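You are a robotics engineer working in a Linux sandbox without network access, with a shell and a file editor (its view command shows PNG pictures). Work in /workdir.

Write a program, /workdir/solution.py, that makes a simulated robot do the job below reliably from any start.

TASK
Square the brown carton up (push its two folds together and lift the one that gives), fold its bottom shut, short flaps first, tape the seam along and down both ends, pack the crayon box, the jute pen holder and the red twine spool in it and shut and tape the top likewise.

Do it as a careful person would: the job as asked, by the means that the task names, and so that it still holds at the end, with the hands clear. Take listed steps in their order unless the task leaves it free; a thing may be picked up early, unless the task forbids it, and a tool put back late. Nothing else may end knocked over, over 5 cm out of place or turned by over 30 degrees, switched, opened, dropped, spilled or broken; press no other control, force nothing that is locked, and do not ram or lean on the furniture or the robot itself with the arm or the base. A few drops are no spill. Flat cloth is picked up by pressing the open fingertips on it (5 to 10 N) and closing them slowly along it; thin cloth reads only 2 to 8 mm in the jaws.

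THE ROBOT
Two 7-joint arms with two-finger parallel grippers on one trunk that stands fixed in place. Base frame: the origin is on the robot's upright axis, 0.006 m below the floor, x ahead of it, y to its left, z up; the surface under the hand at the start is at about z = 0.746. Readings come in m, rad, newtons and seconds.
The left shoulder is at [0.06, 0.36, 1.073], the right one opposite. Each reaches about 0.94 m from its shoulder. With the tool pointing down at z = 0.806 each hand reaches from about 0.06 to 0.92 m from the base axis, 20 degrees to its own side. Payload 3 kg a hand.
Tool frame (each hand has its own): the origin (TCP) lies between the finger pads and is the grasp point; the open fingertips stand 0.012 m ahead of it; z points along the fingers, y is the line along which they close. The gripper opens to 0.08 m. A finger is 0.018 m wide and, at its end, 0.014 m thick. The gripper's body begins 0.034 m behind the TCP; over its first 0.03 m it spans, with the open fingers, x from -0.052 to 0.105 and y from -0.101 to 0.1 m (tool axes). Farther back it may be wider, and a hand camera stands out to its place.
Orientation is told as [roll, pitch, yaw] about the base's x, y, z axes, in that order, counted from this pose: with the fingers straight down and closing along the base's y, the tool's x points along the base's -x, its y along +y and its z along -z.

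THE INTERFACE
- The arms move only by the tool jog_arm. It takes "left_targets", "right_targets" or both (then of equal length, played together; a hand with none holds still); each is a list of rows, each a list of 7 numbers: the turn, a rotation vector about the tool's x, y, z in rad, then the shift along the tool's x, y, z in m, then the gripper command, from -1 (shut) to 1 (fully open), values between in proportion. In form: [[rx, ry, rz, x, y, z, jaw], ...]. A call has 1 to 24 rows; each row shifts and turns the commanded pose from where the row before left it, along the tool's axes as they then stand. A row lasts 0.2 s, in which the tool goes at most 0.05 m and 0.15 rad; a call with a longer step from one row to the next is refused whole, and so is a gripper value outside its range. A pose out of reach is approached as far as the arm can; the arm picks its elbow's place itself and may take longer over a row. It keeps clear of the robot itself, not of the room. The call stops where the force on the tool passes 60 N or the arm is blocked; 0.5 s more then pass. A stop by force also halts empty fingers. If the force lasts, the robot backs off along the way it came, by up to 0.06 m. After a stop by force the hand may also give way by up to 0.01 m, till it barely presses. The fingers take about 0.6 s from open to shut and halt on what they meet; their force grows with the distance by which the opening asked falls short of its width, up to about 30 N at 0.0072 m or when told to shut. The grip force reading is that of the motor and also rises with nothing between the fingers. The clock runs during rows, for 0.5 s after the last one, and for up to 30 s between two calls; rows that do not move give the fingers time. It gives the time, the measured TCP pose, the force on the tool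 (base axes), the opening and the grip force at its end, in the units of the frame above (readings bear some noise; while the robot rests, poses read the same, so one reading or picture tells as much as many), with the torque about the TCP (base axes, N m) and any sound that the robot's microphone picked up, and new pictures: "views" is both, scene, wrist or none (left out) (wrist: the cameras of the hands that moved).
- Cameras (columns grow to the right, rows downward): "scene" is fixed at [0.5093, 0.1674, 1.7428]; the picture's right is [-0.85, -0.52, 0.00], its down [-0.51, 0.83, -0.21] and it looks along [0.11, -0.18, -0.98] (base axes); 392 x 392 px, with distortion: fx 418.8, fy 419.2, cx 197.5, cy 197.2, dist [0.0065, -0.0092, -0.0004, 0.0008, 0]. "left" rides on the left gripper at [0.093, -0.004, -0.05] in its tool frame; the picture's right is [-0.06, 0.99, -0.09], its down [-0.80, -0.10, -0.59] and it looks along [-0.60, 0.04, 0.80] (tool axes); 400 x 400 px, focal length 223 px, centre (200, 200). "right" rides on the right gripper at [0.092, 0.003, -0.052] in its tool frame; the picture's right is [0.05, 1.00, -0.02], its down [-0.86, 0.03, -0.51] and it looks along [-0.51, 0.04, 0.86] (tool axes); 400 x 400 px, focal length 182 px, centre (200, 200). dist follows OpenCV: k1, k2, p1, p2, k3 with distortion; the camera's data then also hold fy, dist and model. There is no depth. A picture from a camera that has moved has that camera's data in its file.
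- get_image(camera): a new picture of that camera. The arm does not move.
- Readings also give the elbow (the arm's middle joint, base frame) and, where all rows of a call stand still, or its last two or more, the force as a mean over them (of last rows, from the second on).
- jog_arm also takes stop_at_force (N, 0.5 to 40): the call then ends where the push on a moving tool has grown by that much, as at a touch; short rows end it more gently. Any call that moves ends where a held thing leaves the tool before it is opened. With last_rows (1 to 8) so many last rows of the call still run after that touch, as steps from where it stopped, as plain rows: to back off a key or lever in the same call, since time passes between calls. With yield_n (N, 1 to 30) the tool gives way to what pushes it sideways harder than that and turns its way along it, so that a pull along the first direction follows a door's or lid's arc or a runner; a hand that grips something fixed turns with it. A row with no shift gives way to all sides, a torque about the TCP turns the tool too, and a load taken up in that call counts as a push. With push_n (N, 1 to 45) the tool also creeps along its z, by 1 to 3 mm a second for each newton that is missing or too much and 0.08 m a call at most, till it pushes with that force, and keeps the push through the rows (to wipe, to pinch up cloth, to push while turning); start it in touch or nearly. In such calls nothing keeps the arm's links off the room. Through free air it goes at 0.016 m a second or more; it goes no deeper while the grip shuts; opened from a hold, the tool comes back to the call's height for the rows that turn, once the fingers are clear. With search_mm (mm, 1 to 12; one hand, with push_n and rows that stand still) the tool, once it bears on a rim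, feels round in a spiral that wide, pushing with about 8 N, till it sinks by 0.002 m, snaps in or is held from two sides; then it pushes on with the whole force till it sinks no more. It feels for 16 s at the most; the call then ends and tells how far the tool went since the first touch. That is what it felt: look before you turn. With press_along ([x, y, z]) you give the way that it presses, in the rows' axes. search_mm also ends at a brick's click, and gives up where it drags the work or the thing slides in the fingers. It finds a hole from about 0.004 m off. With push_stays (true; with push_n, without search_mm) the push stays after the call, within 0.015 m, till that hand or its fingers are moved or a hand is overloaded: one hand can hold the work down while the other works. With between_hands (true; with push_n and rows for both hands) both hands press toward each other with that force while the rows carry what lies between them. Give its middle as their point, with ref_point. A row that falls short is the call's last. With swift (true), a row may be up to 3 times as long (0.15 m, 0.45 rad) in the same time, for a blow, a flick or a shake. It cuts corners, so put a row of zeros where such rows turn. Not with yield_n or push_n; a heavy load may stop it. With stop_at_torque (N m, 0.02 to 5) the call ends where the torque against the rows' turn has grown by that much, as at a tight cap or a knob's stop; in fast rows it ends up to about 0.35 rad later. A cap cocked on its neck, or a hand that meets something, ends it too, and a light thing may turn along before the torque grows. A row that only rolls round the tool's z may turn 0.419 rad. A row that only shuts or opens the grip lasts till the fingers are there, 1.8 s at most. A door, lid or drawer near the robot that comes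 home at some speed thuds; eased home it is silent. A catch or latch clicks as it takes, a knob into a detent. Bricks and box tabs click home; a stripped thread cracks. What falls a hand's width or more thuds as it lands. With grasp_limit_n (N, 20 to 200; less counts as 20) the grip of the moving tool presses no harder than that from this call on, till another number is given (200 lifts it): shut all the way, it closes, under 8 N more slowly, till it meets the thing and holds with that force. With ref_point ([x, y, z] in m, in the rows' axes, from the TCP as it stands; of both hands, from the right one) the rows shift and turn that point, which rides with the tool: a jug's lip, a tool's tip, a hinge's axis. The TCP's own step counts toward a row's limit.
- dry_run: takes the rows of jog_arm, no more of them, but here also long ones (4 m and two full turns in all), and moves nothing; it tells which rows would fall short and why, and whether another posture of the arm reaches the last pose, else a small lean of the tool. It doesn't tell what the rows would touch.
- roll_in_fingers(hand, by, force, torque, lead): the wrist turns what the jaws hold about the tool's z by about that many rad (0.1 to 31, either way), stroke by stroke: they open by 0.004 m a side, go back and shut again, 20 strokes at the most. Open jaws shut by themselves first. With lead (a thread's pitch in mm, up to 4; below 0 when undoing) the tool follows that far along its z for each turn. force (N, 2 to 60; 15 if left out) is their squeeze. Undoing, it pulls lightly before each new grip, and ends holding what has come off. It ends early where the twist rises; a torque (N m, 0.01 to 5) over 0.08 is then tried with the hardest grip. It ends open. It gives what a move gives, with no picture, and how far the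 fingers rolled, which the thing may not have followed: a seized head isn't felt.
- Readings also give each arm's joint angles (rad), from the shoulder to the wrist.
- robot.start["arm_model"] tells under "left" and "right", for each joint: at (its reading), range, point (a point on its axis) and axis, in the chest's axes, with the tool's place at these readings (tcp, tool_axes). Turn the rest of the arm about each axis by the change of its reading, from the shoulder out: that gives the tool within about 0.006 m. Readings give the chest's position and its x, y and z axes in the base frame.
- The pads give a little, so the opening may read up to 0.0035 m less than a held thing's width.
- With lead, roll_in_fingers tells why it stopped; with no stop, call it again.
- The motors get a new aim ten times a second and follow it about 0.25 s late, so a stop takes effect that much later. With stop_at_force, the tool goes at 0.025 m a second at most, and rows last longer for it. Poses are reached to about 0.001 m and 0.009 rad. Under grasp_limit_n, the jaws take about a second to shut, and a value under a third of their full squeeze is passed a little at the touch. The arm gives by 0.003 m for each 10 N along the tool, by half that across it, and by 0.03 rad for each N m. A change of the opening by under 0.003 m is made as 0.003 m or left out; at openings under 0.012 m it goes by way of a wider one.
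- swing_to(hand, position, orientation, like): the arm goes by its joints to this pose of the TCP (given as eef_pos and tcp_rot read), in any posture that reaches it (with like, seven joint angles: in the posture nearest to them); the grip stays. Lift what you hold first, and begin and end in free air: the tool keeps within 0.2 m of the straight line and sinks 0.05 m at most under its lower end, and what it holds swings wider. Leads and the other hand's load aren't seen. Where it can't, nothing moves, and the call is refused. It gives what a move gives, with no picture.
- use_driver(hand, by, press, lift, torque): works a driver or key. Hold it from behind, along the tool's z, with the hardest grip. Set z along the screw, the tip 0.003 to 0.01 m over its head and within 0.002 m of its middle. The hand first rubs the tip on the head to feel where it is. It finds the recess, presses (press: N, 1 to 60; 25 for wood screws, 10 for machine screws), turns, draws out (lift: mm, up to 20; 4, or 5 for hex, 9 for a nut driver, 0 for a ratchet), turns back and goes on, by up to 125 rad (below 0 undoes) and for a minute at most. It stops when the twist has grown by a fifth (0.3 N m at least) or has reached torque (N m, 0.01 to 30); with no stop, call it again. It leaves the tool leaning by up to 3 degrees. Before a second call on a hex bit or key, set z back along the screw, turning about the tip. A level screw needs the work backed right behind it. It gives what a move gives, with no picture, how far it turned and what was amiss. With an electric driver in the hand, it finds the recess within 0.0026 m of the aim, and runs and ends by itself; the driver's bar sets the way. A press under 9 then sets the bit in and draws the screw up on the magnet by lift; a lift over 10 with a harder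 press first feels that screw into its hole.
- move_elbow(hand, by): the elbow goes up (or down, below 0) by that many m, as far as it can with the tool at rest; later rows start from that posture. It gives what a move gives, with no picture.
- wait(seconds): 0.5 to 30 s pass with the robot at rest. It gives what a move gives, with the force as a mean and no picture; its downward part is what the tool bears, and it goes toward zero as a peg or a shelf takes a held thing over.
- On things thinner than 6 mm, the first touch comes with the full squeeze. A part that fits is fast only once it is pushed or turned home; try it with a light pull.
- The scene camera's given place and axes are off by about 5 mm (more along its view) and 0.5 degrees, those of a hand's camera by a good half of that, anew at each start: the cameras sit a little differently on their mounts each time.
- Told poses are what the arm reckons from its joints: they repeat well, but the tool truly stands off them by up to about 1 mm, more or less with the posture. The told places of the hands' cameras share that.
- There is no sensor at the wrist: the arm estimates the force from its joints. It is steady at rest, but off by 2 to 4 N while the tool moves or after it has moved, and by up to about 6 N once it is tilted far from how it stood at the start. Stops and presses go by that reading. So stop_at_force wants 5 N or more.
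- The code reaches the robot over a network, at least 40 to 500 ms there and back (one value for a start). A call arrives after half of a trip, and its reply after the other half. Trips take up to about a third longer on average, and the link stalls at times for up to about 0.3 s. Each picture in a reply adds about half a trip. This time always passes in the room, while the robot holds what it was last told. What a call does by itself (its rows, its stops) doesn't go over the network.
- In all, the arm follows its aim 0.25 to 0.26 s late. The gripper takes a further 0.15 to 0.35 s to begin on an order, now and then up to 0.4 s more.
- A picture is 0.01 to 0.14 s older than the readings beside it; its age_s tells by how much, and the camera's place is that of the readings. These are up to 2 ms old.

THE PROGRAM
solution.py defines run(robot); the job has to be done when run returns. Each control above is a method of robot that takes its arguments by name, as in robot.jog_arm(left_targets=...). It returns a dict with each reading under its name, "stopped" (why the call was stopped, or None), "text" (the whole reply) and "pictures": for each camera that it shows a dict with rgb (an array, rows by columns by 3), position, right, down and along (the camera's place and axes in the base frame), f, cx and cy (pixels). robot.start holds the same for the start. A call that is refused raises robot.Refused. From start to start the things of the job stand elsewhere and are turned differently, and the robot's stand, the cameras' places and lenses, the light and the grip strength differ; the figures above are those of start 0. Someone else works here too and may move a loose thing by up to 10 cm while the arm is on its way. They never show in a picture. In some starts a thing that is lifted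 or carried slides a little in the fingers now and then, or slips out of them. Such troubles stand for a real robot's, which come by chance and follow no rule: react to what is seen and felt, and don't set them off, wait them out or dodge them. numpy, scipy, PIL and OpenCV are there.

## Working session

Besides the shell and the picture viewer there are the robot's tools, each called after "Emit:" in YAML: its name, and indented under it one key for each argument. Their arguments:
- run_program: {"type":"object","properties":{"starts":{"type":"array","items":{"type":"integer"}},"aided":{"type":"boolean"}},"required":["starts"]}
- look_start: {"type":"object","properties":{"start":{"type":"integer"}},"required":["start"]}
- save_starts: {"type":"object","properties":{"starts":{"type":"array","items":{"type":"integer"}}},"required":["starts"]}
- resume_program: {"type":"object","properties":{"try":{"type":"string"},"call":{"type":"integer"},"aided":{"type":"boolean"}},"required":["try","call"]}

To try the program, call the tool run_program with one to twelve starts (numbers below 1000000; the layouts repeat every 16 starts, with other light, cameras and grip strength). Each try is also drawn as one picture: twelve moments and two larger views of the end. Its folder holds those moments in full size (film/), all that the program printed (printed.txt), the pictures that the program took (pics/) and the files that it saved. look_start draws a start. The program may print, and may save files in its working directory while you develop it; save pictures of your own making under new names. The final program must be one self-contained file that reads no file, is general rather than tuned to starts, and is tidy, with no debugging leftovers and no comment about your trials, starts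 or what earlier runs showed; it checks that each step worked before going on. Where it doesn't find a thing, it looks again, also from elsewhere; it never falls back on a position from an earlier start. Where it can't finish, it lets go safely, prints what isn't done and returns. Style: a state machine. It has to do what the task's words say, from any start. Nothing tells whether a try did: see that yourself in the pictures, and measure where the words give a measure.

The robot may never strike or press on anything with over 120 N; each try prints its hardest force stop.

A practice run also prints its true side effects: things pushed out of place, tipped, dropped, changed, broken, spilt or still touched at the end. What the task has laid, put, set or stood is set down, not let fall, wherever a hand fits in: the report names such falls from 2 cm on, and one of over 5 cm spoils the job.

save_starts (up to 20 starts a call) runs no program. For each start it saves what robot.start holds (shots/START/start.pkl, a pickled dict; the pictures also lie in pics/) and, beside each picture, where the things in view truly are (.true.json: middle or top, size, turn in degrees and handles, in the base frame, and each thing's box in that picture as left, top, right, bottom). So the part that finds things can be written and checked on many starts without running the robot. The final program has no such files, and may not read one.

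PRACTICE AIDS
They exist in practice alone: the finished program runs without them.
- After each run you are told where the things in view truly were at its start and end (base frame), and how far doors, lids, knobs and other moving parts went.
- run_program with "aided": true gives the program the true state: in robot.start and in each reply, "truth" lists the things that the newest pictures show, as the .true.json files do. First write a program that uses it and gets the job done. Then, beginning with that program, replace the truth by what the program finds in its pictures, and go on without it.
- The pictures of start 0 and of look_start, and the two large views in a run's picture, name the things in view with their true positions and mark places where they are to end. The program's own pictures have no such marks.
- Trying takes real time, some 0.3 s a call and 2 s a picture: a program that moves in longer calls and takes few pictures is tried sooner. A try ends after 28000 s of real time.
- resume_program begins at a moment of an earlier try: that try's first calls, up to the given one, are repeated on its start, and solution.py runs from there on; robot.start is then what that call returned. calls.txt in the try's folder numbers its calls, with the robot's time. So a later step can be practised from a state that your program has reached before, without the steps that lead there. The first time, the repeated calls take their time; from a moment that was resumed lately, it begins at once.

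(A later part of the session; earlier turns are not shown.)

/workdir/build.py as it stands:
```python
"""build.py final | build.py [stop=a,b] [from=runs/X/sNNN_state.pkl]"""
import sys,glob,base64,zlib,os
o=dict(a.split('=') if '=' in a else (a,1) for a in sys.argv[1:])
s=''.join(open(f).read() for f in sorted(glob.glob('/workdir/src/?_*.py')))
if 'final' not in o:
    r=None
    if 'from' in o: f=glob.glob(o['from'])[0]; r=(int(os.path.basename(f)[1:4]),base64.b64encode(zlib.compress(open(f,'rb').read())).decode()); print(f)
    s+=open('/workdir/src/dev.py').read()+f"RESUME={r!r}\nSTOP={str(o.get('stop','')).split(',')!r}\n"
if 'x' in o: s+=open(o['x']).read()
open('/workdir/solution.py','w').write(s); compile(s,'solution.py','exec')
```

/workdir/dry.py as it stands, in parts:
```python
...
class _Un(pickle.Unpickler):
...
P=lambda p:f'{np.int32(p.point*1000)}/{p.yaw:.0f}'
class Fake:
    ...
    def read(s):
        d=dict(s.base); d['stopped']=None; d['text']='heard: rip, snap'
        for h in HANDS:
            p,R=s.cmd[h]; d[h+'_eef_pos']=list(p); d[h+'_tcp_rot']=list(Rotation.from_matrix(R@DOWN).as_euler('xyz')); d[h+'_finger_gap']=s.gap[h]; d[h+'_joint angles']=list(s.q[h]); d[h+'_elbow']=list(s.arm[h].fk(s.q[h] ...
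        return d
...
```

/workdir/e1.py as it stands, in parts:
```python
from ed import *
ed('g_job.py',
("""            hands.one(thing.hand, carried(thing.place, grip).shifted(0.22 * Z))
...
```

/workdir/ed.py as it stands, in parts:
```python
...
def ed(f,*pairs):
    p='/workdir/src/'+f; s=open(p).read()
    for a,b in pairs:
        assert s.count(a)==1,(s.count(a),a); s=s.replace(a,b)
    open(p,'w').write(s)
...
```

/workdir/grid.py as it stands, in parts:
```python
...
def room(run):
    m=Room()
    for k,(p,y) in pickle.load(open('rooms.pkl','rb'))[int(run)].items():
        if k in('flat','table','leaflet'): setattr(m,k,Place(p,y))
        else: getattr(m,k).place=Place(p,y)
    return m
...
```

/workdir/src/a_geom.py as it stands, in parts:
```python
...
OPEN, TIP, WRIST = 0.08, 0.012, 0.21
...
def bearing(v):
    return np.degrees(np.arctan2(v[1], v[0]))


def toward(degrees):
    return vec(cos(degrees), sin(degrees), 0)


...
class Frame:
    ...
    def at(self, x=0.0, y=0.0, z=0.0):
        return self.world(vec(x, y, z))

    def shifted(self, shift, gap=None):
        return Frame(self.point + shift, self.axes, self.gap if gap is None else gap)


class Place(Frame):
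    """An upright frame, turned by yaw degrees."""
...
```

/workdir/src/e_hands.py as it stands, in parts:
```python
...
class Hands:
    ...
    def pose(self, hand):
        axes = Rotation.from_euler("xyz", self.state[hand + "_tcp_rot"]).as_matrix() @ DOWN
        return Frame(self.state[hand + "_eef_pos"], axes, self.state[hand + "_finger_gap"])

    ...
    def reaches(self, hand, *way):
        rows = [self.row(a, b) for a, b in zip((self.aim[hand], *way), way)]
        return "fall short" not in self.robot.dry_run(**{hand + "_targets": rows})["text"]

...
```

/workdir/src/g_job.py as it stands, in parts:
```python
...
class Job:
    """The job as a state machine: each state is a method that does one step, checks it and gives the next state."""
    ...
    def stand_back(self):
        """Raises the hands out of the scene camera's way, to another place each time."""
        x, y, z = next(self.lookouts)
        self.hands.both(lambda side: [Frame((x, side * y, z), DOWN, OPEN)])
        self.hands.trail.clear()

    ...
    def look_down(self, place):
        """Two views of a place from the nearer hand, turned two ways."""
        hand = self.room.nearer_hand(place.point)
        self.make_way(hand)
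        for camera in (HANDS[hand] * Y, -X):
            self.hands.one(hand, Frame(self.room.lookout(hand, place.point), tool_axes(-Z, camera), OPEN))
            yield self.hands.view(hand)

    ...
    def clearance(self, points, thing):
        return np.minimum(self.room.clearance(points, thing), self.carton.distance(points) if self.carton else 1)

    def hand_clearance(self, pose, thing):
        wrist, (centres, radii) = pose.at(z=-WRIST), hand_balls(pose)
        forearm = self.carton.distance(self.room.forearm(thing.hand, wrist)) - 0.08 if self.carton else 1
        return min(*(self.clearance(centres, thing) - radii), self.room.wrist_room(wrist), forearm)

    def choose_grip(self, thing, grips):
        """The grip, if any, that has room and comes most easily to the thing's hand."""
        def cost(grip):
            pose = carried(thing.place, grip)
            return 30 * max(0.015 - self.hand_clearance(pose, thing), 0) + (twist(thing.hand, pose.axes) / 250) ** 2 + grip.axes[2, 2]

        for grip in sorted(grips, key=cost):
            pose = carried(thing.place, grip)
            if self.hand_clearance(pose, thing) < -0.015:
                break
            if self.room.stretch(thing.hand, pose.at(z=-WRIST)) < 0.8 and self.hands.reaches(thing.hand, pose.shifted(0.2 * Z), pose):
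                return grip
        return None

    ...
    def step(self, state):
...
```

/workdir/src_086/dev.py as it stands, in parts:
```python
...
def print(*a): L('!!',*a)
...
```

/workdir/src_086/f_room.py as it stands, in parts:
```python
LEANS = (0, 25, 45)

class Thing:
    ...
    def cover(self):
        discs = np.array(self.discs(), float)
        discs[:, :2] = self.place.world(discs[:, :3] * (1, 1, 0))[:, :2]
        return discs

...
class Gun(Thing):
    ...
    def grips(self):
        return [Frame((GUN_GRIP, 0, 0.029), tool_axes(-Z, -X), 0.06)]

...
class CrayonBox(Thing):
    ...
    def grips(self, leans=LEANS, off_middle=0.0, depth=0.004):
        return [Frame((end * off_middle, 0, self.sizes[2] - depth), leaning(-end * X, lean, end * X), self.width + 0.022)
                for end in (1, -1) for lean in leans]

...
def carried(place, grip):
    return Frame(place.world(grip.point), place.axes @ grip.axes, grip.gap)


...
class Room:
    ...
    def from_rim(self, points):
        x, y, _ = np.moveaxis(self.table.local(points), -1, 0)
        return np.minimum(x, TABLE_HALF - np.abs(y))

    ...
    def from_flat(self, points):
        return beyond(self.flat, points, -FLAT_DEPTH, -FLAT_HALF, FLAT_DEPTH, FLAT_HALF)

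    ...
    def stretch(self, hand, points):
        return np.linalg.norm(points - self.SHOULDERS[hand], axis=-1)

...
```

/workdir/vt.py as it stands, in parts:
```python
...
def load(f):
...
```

```bash
cd /workdir; nproc; cat > disp.py <<'E'
"""disp.py LAYOUT: displace the thing at its k-th approach by 9 cm in 8 directions and dry-run the recovery"""
import sys,copy,dry
from dry import *
n=int(sys.argv[1])
f=sorted(x for x in glob.glob('runs/*/s0[01]*_feel_table.pkl') if int(x.split('start')[1].split('/')[0])%16==n and x[5:8]>='049')
import builtins; dry.max=builtins.max; out=[]; dry.print=lambda *a,**k: out.append(' '.join(map(str,a)))
R=Fake(); j=Job(R); j.room=dry._Un(open(f[-1],'rb')).load()[1]['room']; R.job=j; j.room.backed=1; j.stand_back(); R.base={k:v for k,v in R.base.items() if k!='pictures'}; R.start=R.read(); j.hands.state=R.start
Job.hunt=lambda j,t:(list(j.look_down(t.place)),j.hands.trail.clear(),t)[-1]
class Skip(Exception): pass
plan=[None]; seen=[]
def see(j,t,span=.13):
    if span>.1: seen.append(t.name)
    if plan[0] is not None and span>.1:
        t.place=Place(t.place.point+.09*toward(plan[0]),t.place.yaw); plan[0]=None; d=t.cover(); p=np.c_[d[:,:2],np.full(len(d),j.room.table.point[2]+.005)]
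        free=np.minimum(j.clearance(p,t),j.room.from_rim(p)+.03*(t is j.room.gun)*3)
        if not j.carton: free=np.minimum(free,j.room.from_flat(p))
        if (free-d[:,2]).min()<.01: raise Skip
        out.append(P(t.place))
    return True
Job.see_thing=see
st=j.feel_table; tot=bad=0
while st:
    name=st.__name__; j.lookouts=None; j0=copy.deepcopy(j); j.lookouts=cycle([(0.36, 0.27, 1.2)]); seen.clear(); R.worst={}; st=st(); base={k:v[0] for k,v in R.worst.items()}
    if not seen: continue
    tn=seen[0]
    for a in range(0,360,45):
        k=copy.deepcopy(j0); k.lookouts=cycle([(0.36, 0.27, 1.2)]); plan[0]=a; out.clear(); k.hands.robot.worst={}; s=getattr(k,name); g=len(k.room.goods)
        try:
            for i in range(30):
                s=k.step(s)
                if s is None or s.__name__ in('slide','check_tape') or len(k.room.goods)<g: break
        except Skip: continue
        w=[f'{q}={v*1000:.0f}@{x}' for q,(v,x) in k.hands.robot.worst.items() if v<min(base.get(q,0),-.02 if 'sill' in q else -.01 if 'leaf' in q else 0)-.003]
        tot+=1
        if s is None or i==29 or w: bad+=s is None or i==29; print(n,name,tn.split()[1],out[0],'FAIL '+out[-1] if s is None or i==29 else '',*w,flush=True)
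print(n,'total',tot,'bad',bad)
E
for n in $(seq 0 15); do (OMP_NUM_THREADS=1 timeout 560 python3 disp.py $n > /tmp/disp$n.txt 2>&1) & done; wait; cat /tmp/disp{0..15}.txt | cut -c1-170
```

```text
2
0 total 59 bad 0
1 total 43 bad 0
2 total 49 bad 0
3 total 44 bad 0
4 total 42 bad 0
5 pack box [667 296 742]/-52  lbody=-81@pack:20 lIK=-262@pack:20 lq7=-5@approach:7 lq5=-5@pack:20
5 total 50 bad 0
6 pack spool [418 383 730]/-4  lq4=-4@approach:12 lIK=-189@put:11 lq7=-5@approach:12 lq3=-5@take:3 lq6=-5@pack:20 lq5=-5@pack:20 lq1=-5@rest:5
6 total 42 bad 0
7 total 51 bad 0
8 make_room box [ 812 -403  730]/-10  rleaf=-15@take:6
8 pack holder [ 255 -549  730]/-38  rq4=-5@approach:12
8 total 53 bad 0
9 total 50 bad 0
10 pack box [811 367 738]/17 FAIL retrieve: the crayon box is out of reach
10 total 37 bad 1
11 total 46 bad 0
12 make_room box [889 301 738]/82 FAIL retrieve: the crayon box is out of reach
12 make_room box [863 365 738]/82 FAIL retrieve: the crayon box is out of reach
12 total 47 bad 2
13 pack box [894 196 742]/-46  lq4=-5@rest:5 lIK=-212@rest:5 lq2=-5@take:3
13 pack box [867 259 742]/-46 FAIL retrieve: the crayon box is out of reach lq4=-5@rest:5 lIK=-212@rest:5
13 total 45 bad 1
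14 total 40 bad 0
15 pack box [914 281 734]/16 FAIL retrieve: the crayon box is out of reach lq4=-5@rest:5 lIK=-233@rest:5 lq2=-5@take:3
15 pack box [887 344 734]/16 FAIL retrieve: the crayon box is out of reach lq4=-5@rest:5 lIK=-233@rest:5
15 pack box [887 217 734]/16 FAIL retrieve: the crayon box is out of reach lq4=-5@rest:5 lIK=-233@rest:5 lq2=-5@approach:12
15 total 44 bad 3
```

```bash
cd /workdir && sed -i 's/^LEANS = (0, 25, 45)/LEANS = (-20, 0, 25, 45)/' src/f_room.py && for n in 5 6 10 12 13 15; do (OMP_NUM_THREADS=1 timeout 560 python3 disp.py $n > /tmp/disp$n.txt 2>&1) & done; wait; cat /tmp/disp{5,6,10,12,13,15}.txt | cut -c1-170; python3 map.py 15
```

```text
5 pack box [667 296 742]/-52  lbody=-81@pack:20 lIK=-262@pack:20 lq7=-5@approach:7 lq5=-5@pack:20
5 total 50 bad 0
6 pack spool [418 383 730]/-4  lq4=-4@approach:12 lIK=-189@put:11 lq7=-5@approach:12 lq3=-5@take:3 lq6=-5@pack:20 lq5=-5@pack:20 lq1=-5@rest:5
6 total 42 bad 0
10 pack box [811 367 738]/17 FAIL retrieve: the crayon box is out of reach
10 total 37 bad 1
12 make_room box [889 301 738]/82 FAIL retrieve: the crayon box is out of reach
12 make_room box [863 365 738]/82 FAIL retrieve: the crayon box is out of reach
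12 total 47 bad 2
13 pack box [894 196 742]/-46  lq4=-5@rest:5 lIK=-212@rest:5 lq2=-5@take:3
13 pack box [867 259 742]/-46 FAIL retrieve: the crayon box is out of reach lq4=-5@rest:5 lIK=-212@rest:5
13 total 45 bad 1
15 pack box [914 281 734]/16 FAIL retrieve: the crayon box is out of reach lq4=-5@rest:5 lIK=-233@rest:5 lq2=-5@take:3
15 pack box [887 344 734]/16 FAIL retrieve: the crayon box is out of reach lq4=-5@rest:5 lIK=-233@rest:5
15 pack box [887 217 734]/16 FAIL retrieve: the crayon box is out of reach lq4=-5@rest:5 lIK=-233@rest:5 lq2=-5@approach:12
15 total 44 bad 3

# 15   feel_table work [590   0 734]/-10; lift 0.085   make_room gun[ 648 -365  734]/10; lift 0.02   make_room spool[534 265 734]/-1;
```

View /workdir/v/a.png

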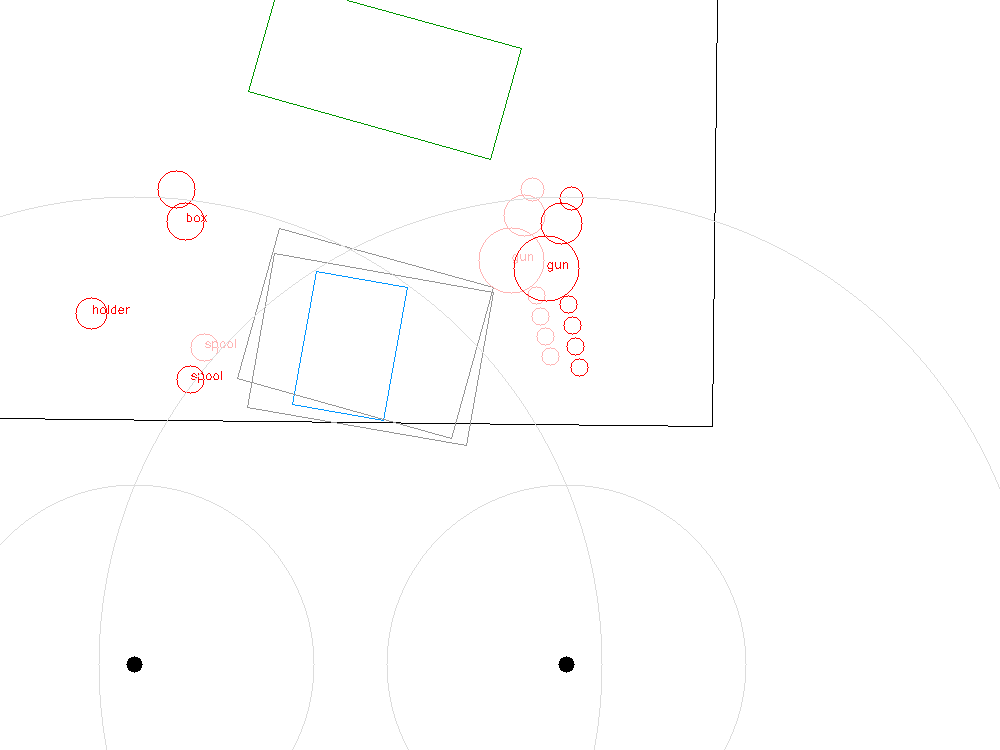

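```bash
cd /workdir && cat >> disp.py <<'E'
E
python3 - <<'E'
s=open('/workdir/disp.py').read()
s=s.replace("*w,flush=True)\n","""*w,flush=True)
        if s is None and len(sys.argv)>2:
            t=k.lost; list(k.look_down(t.place)); print('   q',k.hands.robot.q[t.hand])
            for g in t.grips():
                p=carried(t.place,g); print('    ',round(bearing(p.axes[:,0])),round(g.axes[2,0],2),'clear',round(k.hand_clearance(p,t),3),'stretch',round(k.room.stretch(t.hand,p.at(z=-WRIST)),3),k.hands.reaches(t.hand,p.shifted(.2*Z),p))
            break
""")
open('/workdir/disp.py','w').write(s)
E
for n in 10 15; do (OMP_NUM_THREADS=1 timeout 560 python3 disp.py $n v > /tmp/disp$n.txt 2>&1) & done; wait; cat /tmp/disp{10,15}.txt | cut -c1-170; python3 -c "
import pickle;print(pickle.load(open('shots/0/start.pkl','rb'))['arm_model']['left']['range'])"
```

```text
10 pack box [811 367 738]/17 FAIL retrieve: the crayon box is out of reach
   q [ 0.16  0.44 -0.19  1.53  0.09  1.18 -0.05]
     17 -0.34 clear -0.025 stretch 0.829 False
     17 0.0 clear -0.027 stretch 0.759 True
     17 0.42 clear -0.03 stretch 0.679 True
     17 0.71 clear -0.03 stretch 0.633 True
     -163 -0.34 clear -0.03 stretch 0.693 True
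     -163 0.0 clear -0.027 stretch 0.759 True
     -163 0.42 clear -0.025 stretch 0.846 False
     -163 0.71 clear -0.023 stretch 0.91 False
10 total 33 bad 1
15 pack box [914 281 734]/16 FAIL retrieve: the crayon box is out of reach lq4=-5@rest:5 lIK=-233@rest:5 lq2=-5@take:3
   q [-0.02  1.29  1.61  0.1  -1.57  1.98  0.09]
     31 -0.34 clear 0.116 stretch 0.832 False
     31 0.0 clear 0.107 stretch 0.772 False
     31 0.42 clear 0.052 stretch 0.708 False
     31 0.71 clear 0.008 stretch 0.675 False
     -149 -0.34 clear 0.063 stretch 0.719 False
     -149 0.0 clear 0.107 stretch 0.772 False
     -149 0.42 clear 0.118 stretch 0.847 False
     -149 0.71 clear 0.116 stretch 0.903 False
15 total 37 bad 1
[[-2.86234, 2.86234], [-1.72788, 1.72788], [-2.86234, 2.86234], [0.10472, 3.03687], [-2.86234, 2.86234], [-0.57596, 3.12414], [-3.64774, 2.07694]]
```

```bash
cd /workdir && python3 - <<'E'
from ed import *
ed('g_job.py',("pose.at(z=-WRIST)) < 0.8 and self.hands.reaches(thing.hand, pose.shifted(0.2 * Z), pose)","pose.at(z=-WRIST)) < 0.79 and self.hands.reaches(thing.hand, pose.shifted(0.22 * Z), pose)"))
E
python3 build.py; rm -rf src_092; cp -r src src_092; cat sm.sh
```

```text
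# sm.sh N : summary of last N runs
for d in $(ls -d /workdir/runs/*|sort -V|tail -$1); do echo "# $(basename $d) parks $(grep -c ' park:.*' $d/log.txt) $(grep tape_contrast $d/log.txt | awk '{n=split($4,a,","); m=99; for(i=1;i<=11;i++) if(a[i]+0<m) m=a[i]; printf "[%s: %s %s,%s %s,%s]",$2,m,a[12],a[13],a[14],a[15]}') snaps $(grep -o snap $d/log.txt | wc -l)"; awk '{n=($1=="=="||$1==">")?$2:$1; if(n+0>0)c=n+0} /^(!!|EXC|[A-Za-z]*Error)/{print "   ",c,$0}' $d/log.txt | sed 's/; the commanded pose.*//' | cut -c1-130; done
```

Emit:
run_program:
  starts: [61,104,120,62,65,66,68,74,75,77,79,80]
  aided: true

```text
start 61: the program ran to its end; ended at 951 s after 445 calls; force stops 0; side effects: none; picture: runs/092_start61/film.png
truly, at the start (base frame, m): brown carton middle [0.646, -0.039, 0.746], turned -77.0 degrees; crayon box middle [0.804, 0.195, 0.756], turned -46.0 degrees; brown carton inside top [0.6, -0.049, 0.822], turned -77.0 degrees; jute pen holder middle [0.722, 0.262, 0.776], turned 104.0 degrees; red twine spool middle [0.628, 0.211, 0.765], turned 102.0 degrees; brown carton back bottom flap middle [0.59, -0.205, 0.755], turned to 0.0 degrees (shut 90.0, open 0.0); brown carton right bottom flap middle [0.602, -0.239, 0.748], turned to -0.0 degrees (shut 90.0, open 0.0); brown carton back wall middle [0.679, -0.185, 0.755], turned to 178.0 degrees (shut 90.0, open 0.0); brown carton right wall middle [0.687, -0.219, 0.748], turned to 2.0 degrees (shut 90.0, open 0.0); brown carton front bottom flap middle [0.557, -0.059, 0.746], turned to 0.0 degrees (shut 90.0, open 0.0); brown carton left bottom flap middle [0.553, -0.024, 0.752], turned to 0.0 degrees (shut 90.0, open 0.0); brown carton back top flap middle [0.768,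 -0.165, 0.755], turned to 0.0 degrees (shut 90.0, open 0.0); red tape gun middle [0.675, -0.433, 0.773], turned -5.0 degrees; brown carton right top flap middle [0.772, -0.2, 0.748], turned to -0.0 degrees (shut 90.0, open 0.0); brown carton left wall middle [0.638, -0.005, 0.752], turned to 2.0 degrees (shut 90.0, open 0.0); brown carton front top flap middle [0.735, -0.019, 0.746], turned to 0.0 degrees (shut 90.0, open 0.0)
truly, at the end (base frame, m): brown carton middle [0.62, 0.061, 0.799], turned -13.0 degrees; brown carton left top flap middle [0.535, 0.003, 0.847], turned to 91.5 degrees (shut 90.0, open 0.0); brown carton front top flap middle [0.611, 0.024, 0.852], turned to 90.3 degrees (shut 90.0, open 0.0); brown carton back top flap middle [0.601, -0.053, 0.852], turned to 90.3 degrees (shut 90.0, open 0.0); brown carton left wall middle [0.497, 0.01, 0.799], turned to 87.4 degrees (shut 90.0, open 0.0); brown carton back wall middle [0.592, -0.09, 0.799], turned to 92.6 degrees (shut 90.0, open 0.0); brown carton right top flap middle [0.678, -0.032, 0.848], turned to 90.3 degrees (shut 90.0, open 0.0); brown carton right wall middle [0.715, -0.039, 0.799], turned to 87.4 degrees (shut 90.0, open 0.0)
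truly, parts that move: brown carton back bottom flap turns from 90 (shut) to 0 (open) degrees: 0 at the start, -0.2 to 90.4 on the way, 90 at the end; brown carton right bottom flap turns from 90 (shut) to 0 (open) degrees: -0 at the start, -0 to 172 on the way, 89.7 at the end; brown carton back wall turns from 90 (shut) to 0 (open) degrees: 178 at the start, 82.9 to 178 on the way, 92.6 at the end; brown carton right wall turns from 90 (shut) to 0 (open) degrees: 2 at the start, 2 to 97.1 on the way, 87.4 at the end; brown carton front bottom flap turns from 90 (shut) to 0 (open) degrees: 0 at the start, 0 to 90.3 on the way, 90 at the end; brown carton left bottom flap turns from 90 (shut) to 0 (open) degrees: 0 at the start, 0 to 165.4 on the way, 89.7 at the end; brown carton back top flap turns from 90 (shut) to 0 (open) degrees: 0 at the start, -96.7 to 90.3 on the way, 90.3 at the end; brown carton right top flap turns from 90 (shut) to 0 (open) degrees: -0 at the start, -0 to 168.5 on the way, 90.3 at the end

start 104: the program ran to its end; ended at 950 s after 468 calls; force stops 0; side effects: none; picture: runs/092_start104/film.png
truly, at the start (base frame, m): crayon box middle [0.751, -0.341, 0.742], turned -10.0 degrees; brown carton inside top [0.458, -0.413, 0.81], turned -132.0 degrees; jute pen holder middle [0.569, -0.279, 0.765], turned 153.0 degrees; red twine spool middle [0.693, -0.146, 0.753], turned 11.0 degrees; brown carton back bottom flap middle [0.324, -0.494, 0.742], turned to 0.0 degrees (shut 90.0, open 0.0); brown carton front bottom flap middle [0.425, -0.383, 0.733], turned to 0.0 degrees (shut 90.0, open 0.0); brown carton left bottom flap middle [0.451, -0.36, 0.739], turned to 0.0 degrees (shut 90.0, open 0.0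); brown carton back wall middle [0.392, -0.556, 0.742], turned to 178.0 degrees (shut 90.0, open 0.0); brown carton right bottom flap middle [0.304, -0.523, 0.735], turned to -0.0 degrees (shut 90.0, open 0.0); brown carton left wall middle [0.516, -0.419, 0.739], turned to 2.0 degrees (shut 90.0, open 0.0); brown carton right wall middle [0.368, -0.582, 0.735], turned to 2.0 degrees (shut 90.0, open 0.0); brown carton back top flap middle [0.46, -0.617, 0.742], turned to 0.0 degrees (shut 90.0, open 0.0); brown carton left top flap middle [0.581, -0.477, 0.739], turned to 0.0 degrees (shut 90.0, open 0.0); brown carton front top flap middle [0.56, -0.506, 0.733], turned to 0.0 degrees (shut 90.0, open 0.0); brown carton right top flap middle [0.433, -0.64, 0.735], turned to -0.0 degrees (shut 90.0, open 0.0)
truly, at the end (base frame, m): brown carton middle [0.673, -0.162, 0.86], turned -171.0 degrees; crayon box middle [0.162, -0.908, 0.742], turned -10.0 degrees; brown carton inside top [0.685, -0.238, 0.907], turned -171.0 degrees; jute pen holder middle [0.479, -0.887, 0.765], turned 153.0 degrees; red twine spool middle [0.813, -0.161, 0.753], turned 2.0 degrees; red tape gun middle [0.311, -0.828, 0.76], turned -52.0 degrees; brown carton right bottom flap middle [0.609, -0.252, 0.909], turned to 90.8 degrees (shut 90.0, open 0.0); brown carton front bottom flap middle [0.679, -0.2, 0.913], turned to 90.3 degrees (shut 90.0, open 0.0); brown carton right wall middle [0.571, -0.256, 0.86], turned to 87.4 degrees (shut 90.0, open 0.0); brown carton back bottom flap middle [0.684, -0.277, 0.913], turned to 90.1 degrees (shut 90.0, open 0.0)
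truly, parts that move: brown carton back bottom flap turns from 90 (shut) to 0 (open) degrees: 0 at the start, -0.8 to 90.3 on the way, 90.1 at the end; brown carton front bottom flap turns from 90 (shut) to 0 (open) degrees: 0 at the start, -0.5 to 90.4 on the way, 90.3 at the end; brown carton left bottom flap turns from 90 (shut) to 0 (open) degrees: 0 at the start, 0 to 168 on the way, 90.2 at the end; brown carton back wall turns from 90 (shut) to 0 (open) degrees: 178 at the start, 83.8 to 178 on the way, 92.6 at the end; brown carton right bottom flap turns from 90 (shut) to 0 (open) degrees: -0 at the start, -0 to 171.7 on the way, 90.8 at the end; brown carton left wall turns from 90 (shut) to 0 (open) degrees: 2 at the start, 2 to 96.2 on the way, 87.4 at the end; brown carton right wall turns from 90 (shut) to 0 (open) degrees: 2 at the start, 2 to 96.2 on the way, 87.4 at the end; brown carton back top flap turns from 90 (shut) to 0 (open) degrees: 0 at the start, -0.5 to 1.3 on the way, -0.2 at the end

start 120: the program ran to its end; ended at 888 s after 472 calls; force stops 0; side effects: none; picture: runs/092_start120/film.png
truly, at the start (base frame, m): brown carton middle [0.493, -0.445, 0.733], turned -132.0 degrees; crayon box middle [0.751, -0.341, 0.742], turned -10.0 degrees; brown carton inside top [0.458, -0.413, 0.81], turned -132.0 degrees; jute pen holder middle [0.569, -0.279, 0.765], turned 153.0 degrees; red twine spool middle [0.693, -0.146, 0.753], turned 11.0 degrees; brown carton back bottom flap middle [0.324, -0.494, 0.742], turned to 0.0 degrees (shut 90.0, open 0.0); brown carton front bottom flap middle [0.425, -0.383, 0.733], turned to 0.0 degrees (shut 90.0, open 0.0); brown carton left bottom flap middle [0.451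, -0.36, 0.739], turned to 0.0 degrees (shut 90.0, open 0.0); brown carton back wall middle [0.392, -0.556, 0.742], turned to 178.0 degrees (shut 90.0, open 0.0); brown carton left wall middle [0.516, -0.419, 0.739], turned to 2.0 degrees (shut 90.0, open 0.0); brown carton back top flap middle [0.46, -0.617, 0.742], turned to 0.0 degrees (shut 90.0, open 0.0); brown carton front top flap middle [0.56, -0.506, 0.733], turned to 0.0 degrees (shut 90.0, open 0.0); brown carton left top flap middle [0.581, -0.477, 0.739], turned to 0.0 degrees (shut 90.0, open 0.0)
truly, at the end (base frame, m): brown carton middle [0.556, -0.188, 0.786], turned 2.0 degrees; brown carton left top flap middle [0.487, -0.265, 0.835], turned to 90.0 degrees (shut 90.0, open 0.0); brown carton front top flap middle [0.557, -0.226, 0.839], turned to 90.3 degrees (shut 90.0, open 0.0); brown carton back top flap middle [0.565, -0.303, 0.839], turned to 90.3 degrees (shut 90.0, open 0.0); brown carton left wall middle [0.449, -0.268, 0.786], turned to 87.4 degrees (shut 90.0, open 0.0); brown carton back wall middle [0.566, -0.341, 0.786], turned to 92.6 degrees (shut 90.0, open 0.0); brown carton right top flap middle [0.635, -0.264, 0.835], turned to 90.1 degrees (shut 90.0, open 0.0); brown carton right wall middle [0.673, -0.262, 0.786], turned to 87.4 degrees (shut 90.0, open 0.0)
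truly, parts that move: brown carton back bottom flap turns from 90 (shut) to 0 (open) degrees: 0 at the start, -3.3 to 90.3 on the way, 90 at the end; brown carton front bottom flap turns from 90 (shut) to 0 (open) degrees: 0 at the start, -2.3 to 90.3 on the way, 90 at the end; brown carton left bottom flap turns from 90 (shut) to 0 (open) degrees: 0 at the start, 0 to 168.6 on the way, 89.7 at the end; brown carton back wall turns from 90 (shut) to 0 (open) degrees: 178 at the start, 85.7 to 178 on the way, 92.6 at the end; brown carton left wall turns from 90 (shut) to 0 (open) degrees: 2 at the start, 2 to 94.3 on the way, 87.4 at the end; brown carton back top flap turns from 90 (shut) to 0 (open) degrees: 0 at the start, -97.3 to 90.3 on the way, 90.3 at the end; brown carton front top flap turns from 90 (shut) to 0 (open) degrees: 0 at the start, -96.3 to 90.3 on the way, 90.3 at the end; brown carton left top flap turns from 90 (shut) to 0 (open) degrees: 0 at the start, 0 to 170 on the way, 90 at the end

start 62: the program ran to its end; ended at 786 s after 432 calls; force stops 0; side effects: none; picture: runs/092_start62/film.png
truly, at the start (base frame, m): brown carton middle [0.571, 0.155, 0.741], turned -36.0 degrees; crayon box middle [0.637, 0.43, 0.751], turned 94.0 degrees; brown carton inside top [0.543, 0.117, 0.818], turned -36.0 degrees; jute pen holder middle [0.413, 0.312, 0.776], turned -19.0 degrees; red twine spool middle [0.508, 0.422, 0.761], turned -61.0 degrees; brown carton left bottom flap middle [0.491, 0.105, 0.747], turned to 0.0 degrees (shut 90.0, open 0.0); brown carton front bottom flap middle [0.517, 0.081, 0.741], turned to 0.0 degrees (shut 90.0, open 0.0); brown carton back bottom flap middle [0.638, -0.008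, 0.75], turned to 0.0 degrees (shut 90.0, open 0.0); brown carton left wall middle [0.542, 0.175, 0.747], turned to 2.0 degrees (shut 90.0, open 0.0); brown carton back wall middle [0.692, 0.066, 0.75], turned to 178.0 degrees (shut 90.0, open 0.0); brown carton left top flap middle [0.594, 0.246, 0.747], turned to 0.0 degrees (shut 90.0, open 0.0); brown carton front top flap middle [0.625, 0.228, 0.741], turned to 0.0 degrees (shut 90.0, open 0.0); red tape gun middle [0.578, -0.313, 0.768], turned 56.0 degrees; brown carton back top flap middle [0.746, 0.14, 0.75], turned to 0.0 degrees (shut 90.0, open 0.0)
truly, at the end (base frame, m): brown carton middle [0.525, 0.098, 0.794], turned -2.0 degrees; brown carton left top flap middle [0.452, 0.024, 0.843], turned to 90.3 degrees (shut 90.0, open 0.0); brown carton front top flap middle [0.524, 0.059, 0.847], turned to 90.3 degrees (shut 90.0, open 0.0); brown carton back top flap middle [0.528, -0.018, 0.847], turned to 90.3 degrees (shut 90.0, open 0.0); brown carton left wall middle [0.414, 0.024, 0.794], turned to 87.5 degrees (shut 90.0, open 0.0); brown carton back wall middle [0.527, -0.056, 0.794], turned to 92.5 degrees (shut 90.0, open 0.0); red tape gun middle [0.577, -0.315, 0.768], turned 57.0 degrees
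truly, parts that move: brown carton left bottom flap turns from 90 (shut) to 0 (open) degrees: 0 at the start, 0 to 172 on the way, 89.9 at the end; brown carton front bottom flap turns from 90 (shut) to 0 (open) degrees: 0 at the start, 0 to 90.3 on the way, 90.2 at the end; brown carton back bottom flap turns from 90 (shut) to 0 (open) degrees: 0 at the start, -0.4 to 90.3 on the way, 90.2 at the end; brown carton left wall turns from 90 (shut) to 0 (open) degrees: 2 at the start, 2 to 92.8 on the way, 87.5 at the end; brown carton back wall turns from 90 (shut) to 0 (open) degrees: 178 at the start, 87.2 to 178 on the way, 92.5 at the end; brown carton left top flap turns from 90 (shut) to 0 (open) degrees: 0 at the start, 0 to 172 on the way, 90.3 at the end; brown carton front top flap turns from 90 (shut) to 0 (open) degrees: 0 at the start, -96.7 to 90.3 on the way, 90.3 at the end; brown carton back top flap turns from 90 (shut) to 0 (open) degrees: 0 at the start, -97 to 90.3 on the way, 90.3 at the end

start 65: the program ran to its end; ended at 765 s after 403 calls; force stops 0; side effects: none; picture: runs/092_start65/film.png
truly, at the start (base frame, m): brown carton middle [0.614, 0.016, 0.749], turned -86.0 degrees; crayon box middle [0.757, 0.284, 0.76], turned -97.0 degrees; brown carton inside top [0.567, 0.013, 0.825], turned -86.0 degrees; jute pen holder middle [0.503, 0.285, 0.783], turned 88.0 degrees; red twine spool middle [0.667, 0.366, 0.768], turned -141.0 degrees; brown carton back wall middle [0.625, -0.133, 0.758], turned to 178.0 degrees (shut 90.0, open 0.0); brown carton back top flap middle [0.716, -0.127, 0.758], turned to 0.0 degrees (shut 90.0, open 0.0); brown carton right wall middle [0.627, -0.168, 0.751], turned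 to 2.0 degrees (shut 90.0, open 0.0); brown carton right top flap middle [0.714, -0.162, 0.751], turned to -0.0 degrees (shut 90.0, open 0.0); brown carton back bottom flap middle [0.534, -0.14, 0.758], turned to 0.0 degrees (shut 90.0, open 0.0); brown carton right bottom flap middle [0.54, -0.174, 0.751], turned to -0.0 degrees (shut 90.0, open 0.0); brown carton front top flap middle [0.705, 0.023, 0.749], turned to 0.0 degrees (shut 90.0, open 0.0); brown carton left wall middle [0.611, 0.051, 0.755], turned to 2.0 degrees (shut 90.0, open 0.0); brown carton left bottom flap middle [0.524, 0.045, 0.755], turned to 0.0 degrees (shut 90.0, open 0.0); carton leaflet middle [0.928, -0.021, 0.88], turned -90.0 degrees; brown carton left top flap middle [0.699, 0.058, 0.755], turned to 0.0 degrees (shut 90.0, open 0.0)
truly, at the end (base frame, m): brown carton middle [0.552, 0.077, 0.802], turned -4.0 degrees; brown carton left top flap middle [0.476, 0.007, 0.851], turned to 90.5 degrees (shut 90.0, open 0.0); brown carton front top flap middle [0.55, 0.039, 0.855], turned to 90.4 degrees (shut 90.0, open 0.0); brown carton back top flap middle [0.55, -0.038, 0.855], turned to 90.3 degrees (shut 90.0, open 0.0); brown carton back wall middle [0.547, -0.077, 0.802], turned to 92.6 degrees (shut 90.0, open 0.0); brown carton left wall middle [0.438, 0.008, 0.802], turned to 87.4 degrees (shut 90.0, open 0.0); red tape gun middle [0.606, -0.34, 0.776], turned -37.0 degrees
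truly, parts that move: brown carton back wall turns from 90 (shut) to 0 (open) degrees: 178 at the start, 87.1 to 178 on the way, 92.6 at the end; brown carton back top flap turns from 90 (shut) to 0 (open) degrees: 0 at the start, -96.8 to 90.4 on the way, 90.3 at the end; brown carton right wall turns from 90 (shut) to 0 (open) degrees: 2 at the start, 2 to 92.9 on the way, 87.4 at the end; brown carton right top flap turns from 90 (shut) to 0 (open) degrees: -0 at the start, -0 to 172 on the way, 92.1 at the end; brown carton back bottom flap turns from 90 (shut) to 0 (open) degrees: 0 at the start, 0 to 90.3 on the way, 90 at the end; brown carton right bottom flap turns from 90 (shut) to 0 (open) degrees: -0 at the start, -0 to 172 on the way, 89.7 at the end; brown carton front top flap turns from 90 (shut) to 0 (open) degrees: 0 at the start, -97.7 to 90.4 on the way, 90.4 at the end; brown carton left wall turns from 90 (shut) to 0 (open) degrees: 2 at the start, 2 to 92.9 on the way, 87.4 at the end

start 66: the program ran to its end; ended at 883 s after 476 calls; force stops 0; side effects: none; picture: runs/092_start66/film.png
truly, at the start (base frame, m): brown carton middle [0.585, -0.027, 0.739], turned -109.0 degrees; crayon box middle [0.727, 0.206, 0.749], turned -14.0 degrees; brown carton inside top [0.54, -0.012, 0.815], turned -109.0 degrees; jute pen holder middle [0.499, 0.183, 0.771], turned -106.0 degrees; red twine spool middle [0.597, 0.231, 0.759], turned -38.0 degrees; brown carton back top flap middle [0.623, -0.198, 0.748], turned to 0.0 degrees (shut 90.0, open 0.0); brown carton back wall middle [0.536, -0.169, 0.748], turned to 178.0 degrees (shut 90.0, open 0.0); brown carton right top flap middle [0.608, -0.23, 0.741],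 turned to -0.0 degrees (shut 90.0, open 0.0); brown carton right wall middle [0.525, -0.202, 0.741], turned to 2.0 degrees (shut 90.0, open 0.0); brown carton front top flap middle [0.671, -0.057, 0.739], turned to 0.0 degrees (shut 90.0, open 0.0); brown carton back bottom flap middle [0.45, -0.14, 0.748], turned to 0.0 degrees (shut 90.0, open 0.0); brown carton left top flap middle [0.679, -0.022, 0.745], turned to 0.0 degrees (shut 90.0, open 0.0); brown carton left wall middle [0.596, 0.006, 0.745], turned to 2.0 degrees (shut 90.0, open 0.0); brown carton right bottom flap middle [0.442, -0.174, 0.741], turned to -0.0 degrees (shut 90.0, open 0.0); brown carton front bottom flap middle [0.498, 0.002, 0.739], turned to 0.0 degrees (shut 90.0, open 0.0); brown carton left bottom flap middle [0.513, 0.034, 0.745], turned to 0.0 degrees (shut 90.0, open 0.0)
truly, at the end (base frame, m): brown carton middle [0.559, 0.081, 0.792], turned -4.0 degrees; brown carton left top flap middle [0.484, 0.011, 0.841], turned to 90.6 degrees (shut 90.0, open 0.0); brown carton front top flap middle [0.557, 0.043, 0.845], turned to 90.4 degrees (shut 90.0, open 0.0); brown carton back top flap middle [0.558, -0.034, 0.845], turned to 90.3 degrees (shut 90.0, open 0.0); brown carton left wall middle [0.446, 0.012, 0.792], turned to 87.6 degrees (shut 90.0, open 0.0); brown carton back wall middle [0.556, -0.072, 0.792], turned to 92.4 degrees (shut 90.0, open 0.0); brown carton right top flap middle [0.631, -0.002, 0.84], turned to 91.1 degrees (shut 90.0, open 0.0); brown carton right wall middle [0.669, -0.003, 0.792], turned to 87.6 degrees (shut 90.0, open 0.0); red tape gun middle [0.558, -0.427, 0.766], turned -11.0 degrees
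truly, parts that move: brown carton back top flap turns from 90 (shut) to 0 (open) degrees: 0 at the start, -96.7 to 90.4 on the way, 90.3 at the end; brown carton back wall turns from 90 (shut) to 0 (open) degrees: 178 at the start, 87.4 to 178 on the way, 92.4 at the end; brown carton right top flap turns from 90 (shut) to 0 (open) degrees: -0 at the start, -0 to 172 on the way, 91.1 at the end; brown carton right wall turns from 90 (shut) to 0 (open) degrees: 2 at the start, 2 to 92.6 on the way, 87.6 at the end; brown carton front top flap turns from 90 (shut) to 0 (open) degrees: 0 at the start, -97.1 to 90.4 on the way, 90.4 at the end; brown carton back bottom flap turns from 90 (shut) to 0 (open) degrees: 0 at the start, -3.3 to 90.5 on the way, 90.1 at the end; brown carton left top flap turns from 90 (shut) to 0 (open) degrees: 0 at the start, 0 to 172 on the way, 90.6 at the end; brown carton left wall turns from 90 (shut) to 0 (open) degrees: 2 at the start, 2 to 92.6 on the way, 87.6 at the end

start 68: the program ran to its end; ended at 371 s after 237 calls; force stops 0; side effects: none; picture: runs/092_start68/film.png
truly, at the start (base frame, m): brown carton middle [0.601, 0.001, 0.732], turned -69.0 degrees; crayon box middle [0.729, 0.299, 0.743], turned 104.0 degrees; brown carton inside top [0.557, -0.016, 0.809], turned -69.0 degrees; jute pen holder middle [0.537, 0.234, 0.764], turned -150.0 degrees; red twine spool middle [0.622, 0.339, 0.753], turned 15.0 degrees; brown carton back bottom flap middle [0.57, -0.172, 0.741], turned to 0.0 degrees (shut 90.0, open 0.0); brown carton front bottom flap middle [0.516, -0.032, 0.732], turned to 0.0 degrees (shut 90.0, open 0.0); brown carton left bottom flap middle [0.507, 0.002, 0.739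], turned to 0.0 degrees (shut 90.0, open 0.0); brown carton back wall middle [0.655, -0.139, 0.741], turned to 178.0 degrees (shut 90.0, open 0.0); brown carton right bottom flap middle [0.586, -0.203, 0.735], turned to -0.0 degrees (shut 90.0, open 0.0); brown carton left wall middle [0.589, 0.033, 0.739], turned to 2.0 degrees (shut 90.0, open 0.0); brown carton back top flap middle [0.74, -0.106, 0.741], turned to 0.0 degrees (shut 90.0, open 0.0); brown carton front top flap middle [0.686, 0.033, 0.732], turned to 0.0 degrees (shut 90.0, open 0.0); brown carton left top flap middle [0.67, 0.065, 0.739], turned to 0.0 degrees (shut 90.0, open 0.0); red tape gun middle [0.677, -0.371, 0.76], turned 35.0 degrees
truly, at the end (base frame, m): brown carton middle [0.597, 0.067, 0.86], turned 172.0 degrees; crayon box middle [0.76, 0.324, 0.743], turned 89.0 degrees; jute pen holder middle [0.506, 0.255, 0.764], turned -150.0 degrees; red twine spool middle [0.622, 0.339, 0.753], turned 15.0 degrees; red tape gun middle [0.663, -0.435, 0.776], turned 19.0 degrees; brown carton right bottom flap middle [0.51, 0.0, 0.91], turned to 88.9 degrees (shut 90.0, open 0.0); brown carton front bottom flap middle [0.593, 0.04, 0.94], turned to 45.0 degrees (shut 90.0, open 0.0); brown carton right wall middle [0.472, 0.006, 0.86], turned to 87.4 degrees (shut 90.0, open 0.0); brown carton back bottom flap middle [0.573, -0.057, 0.94], turned to 45.0 degrees (shut 90.0, open 0.0); brown carton back wall middle [0.57, -0.084, 0.86], turned to 92.6 degrees (shut 90.0, open 0.0); brown carton right top flap middle [0.472, 0.007, 0.772], turned to -0.0 degrees (shut 90.0, open 0.0); brown carton left bottom flap middle [0.657, -0.017, 0.91], turned to 89.0 degrees (shut 90.0, open 0.0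); brown carton front top flap middle [0.597, 0.066, 0.768], turned to 1.1 degrees (shut 90.0, open 0.0)
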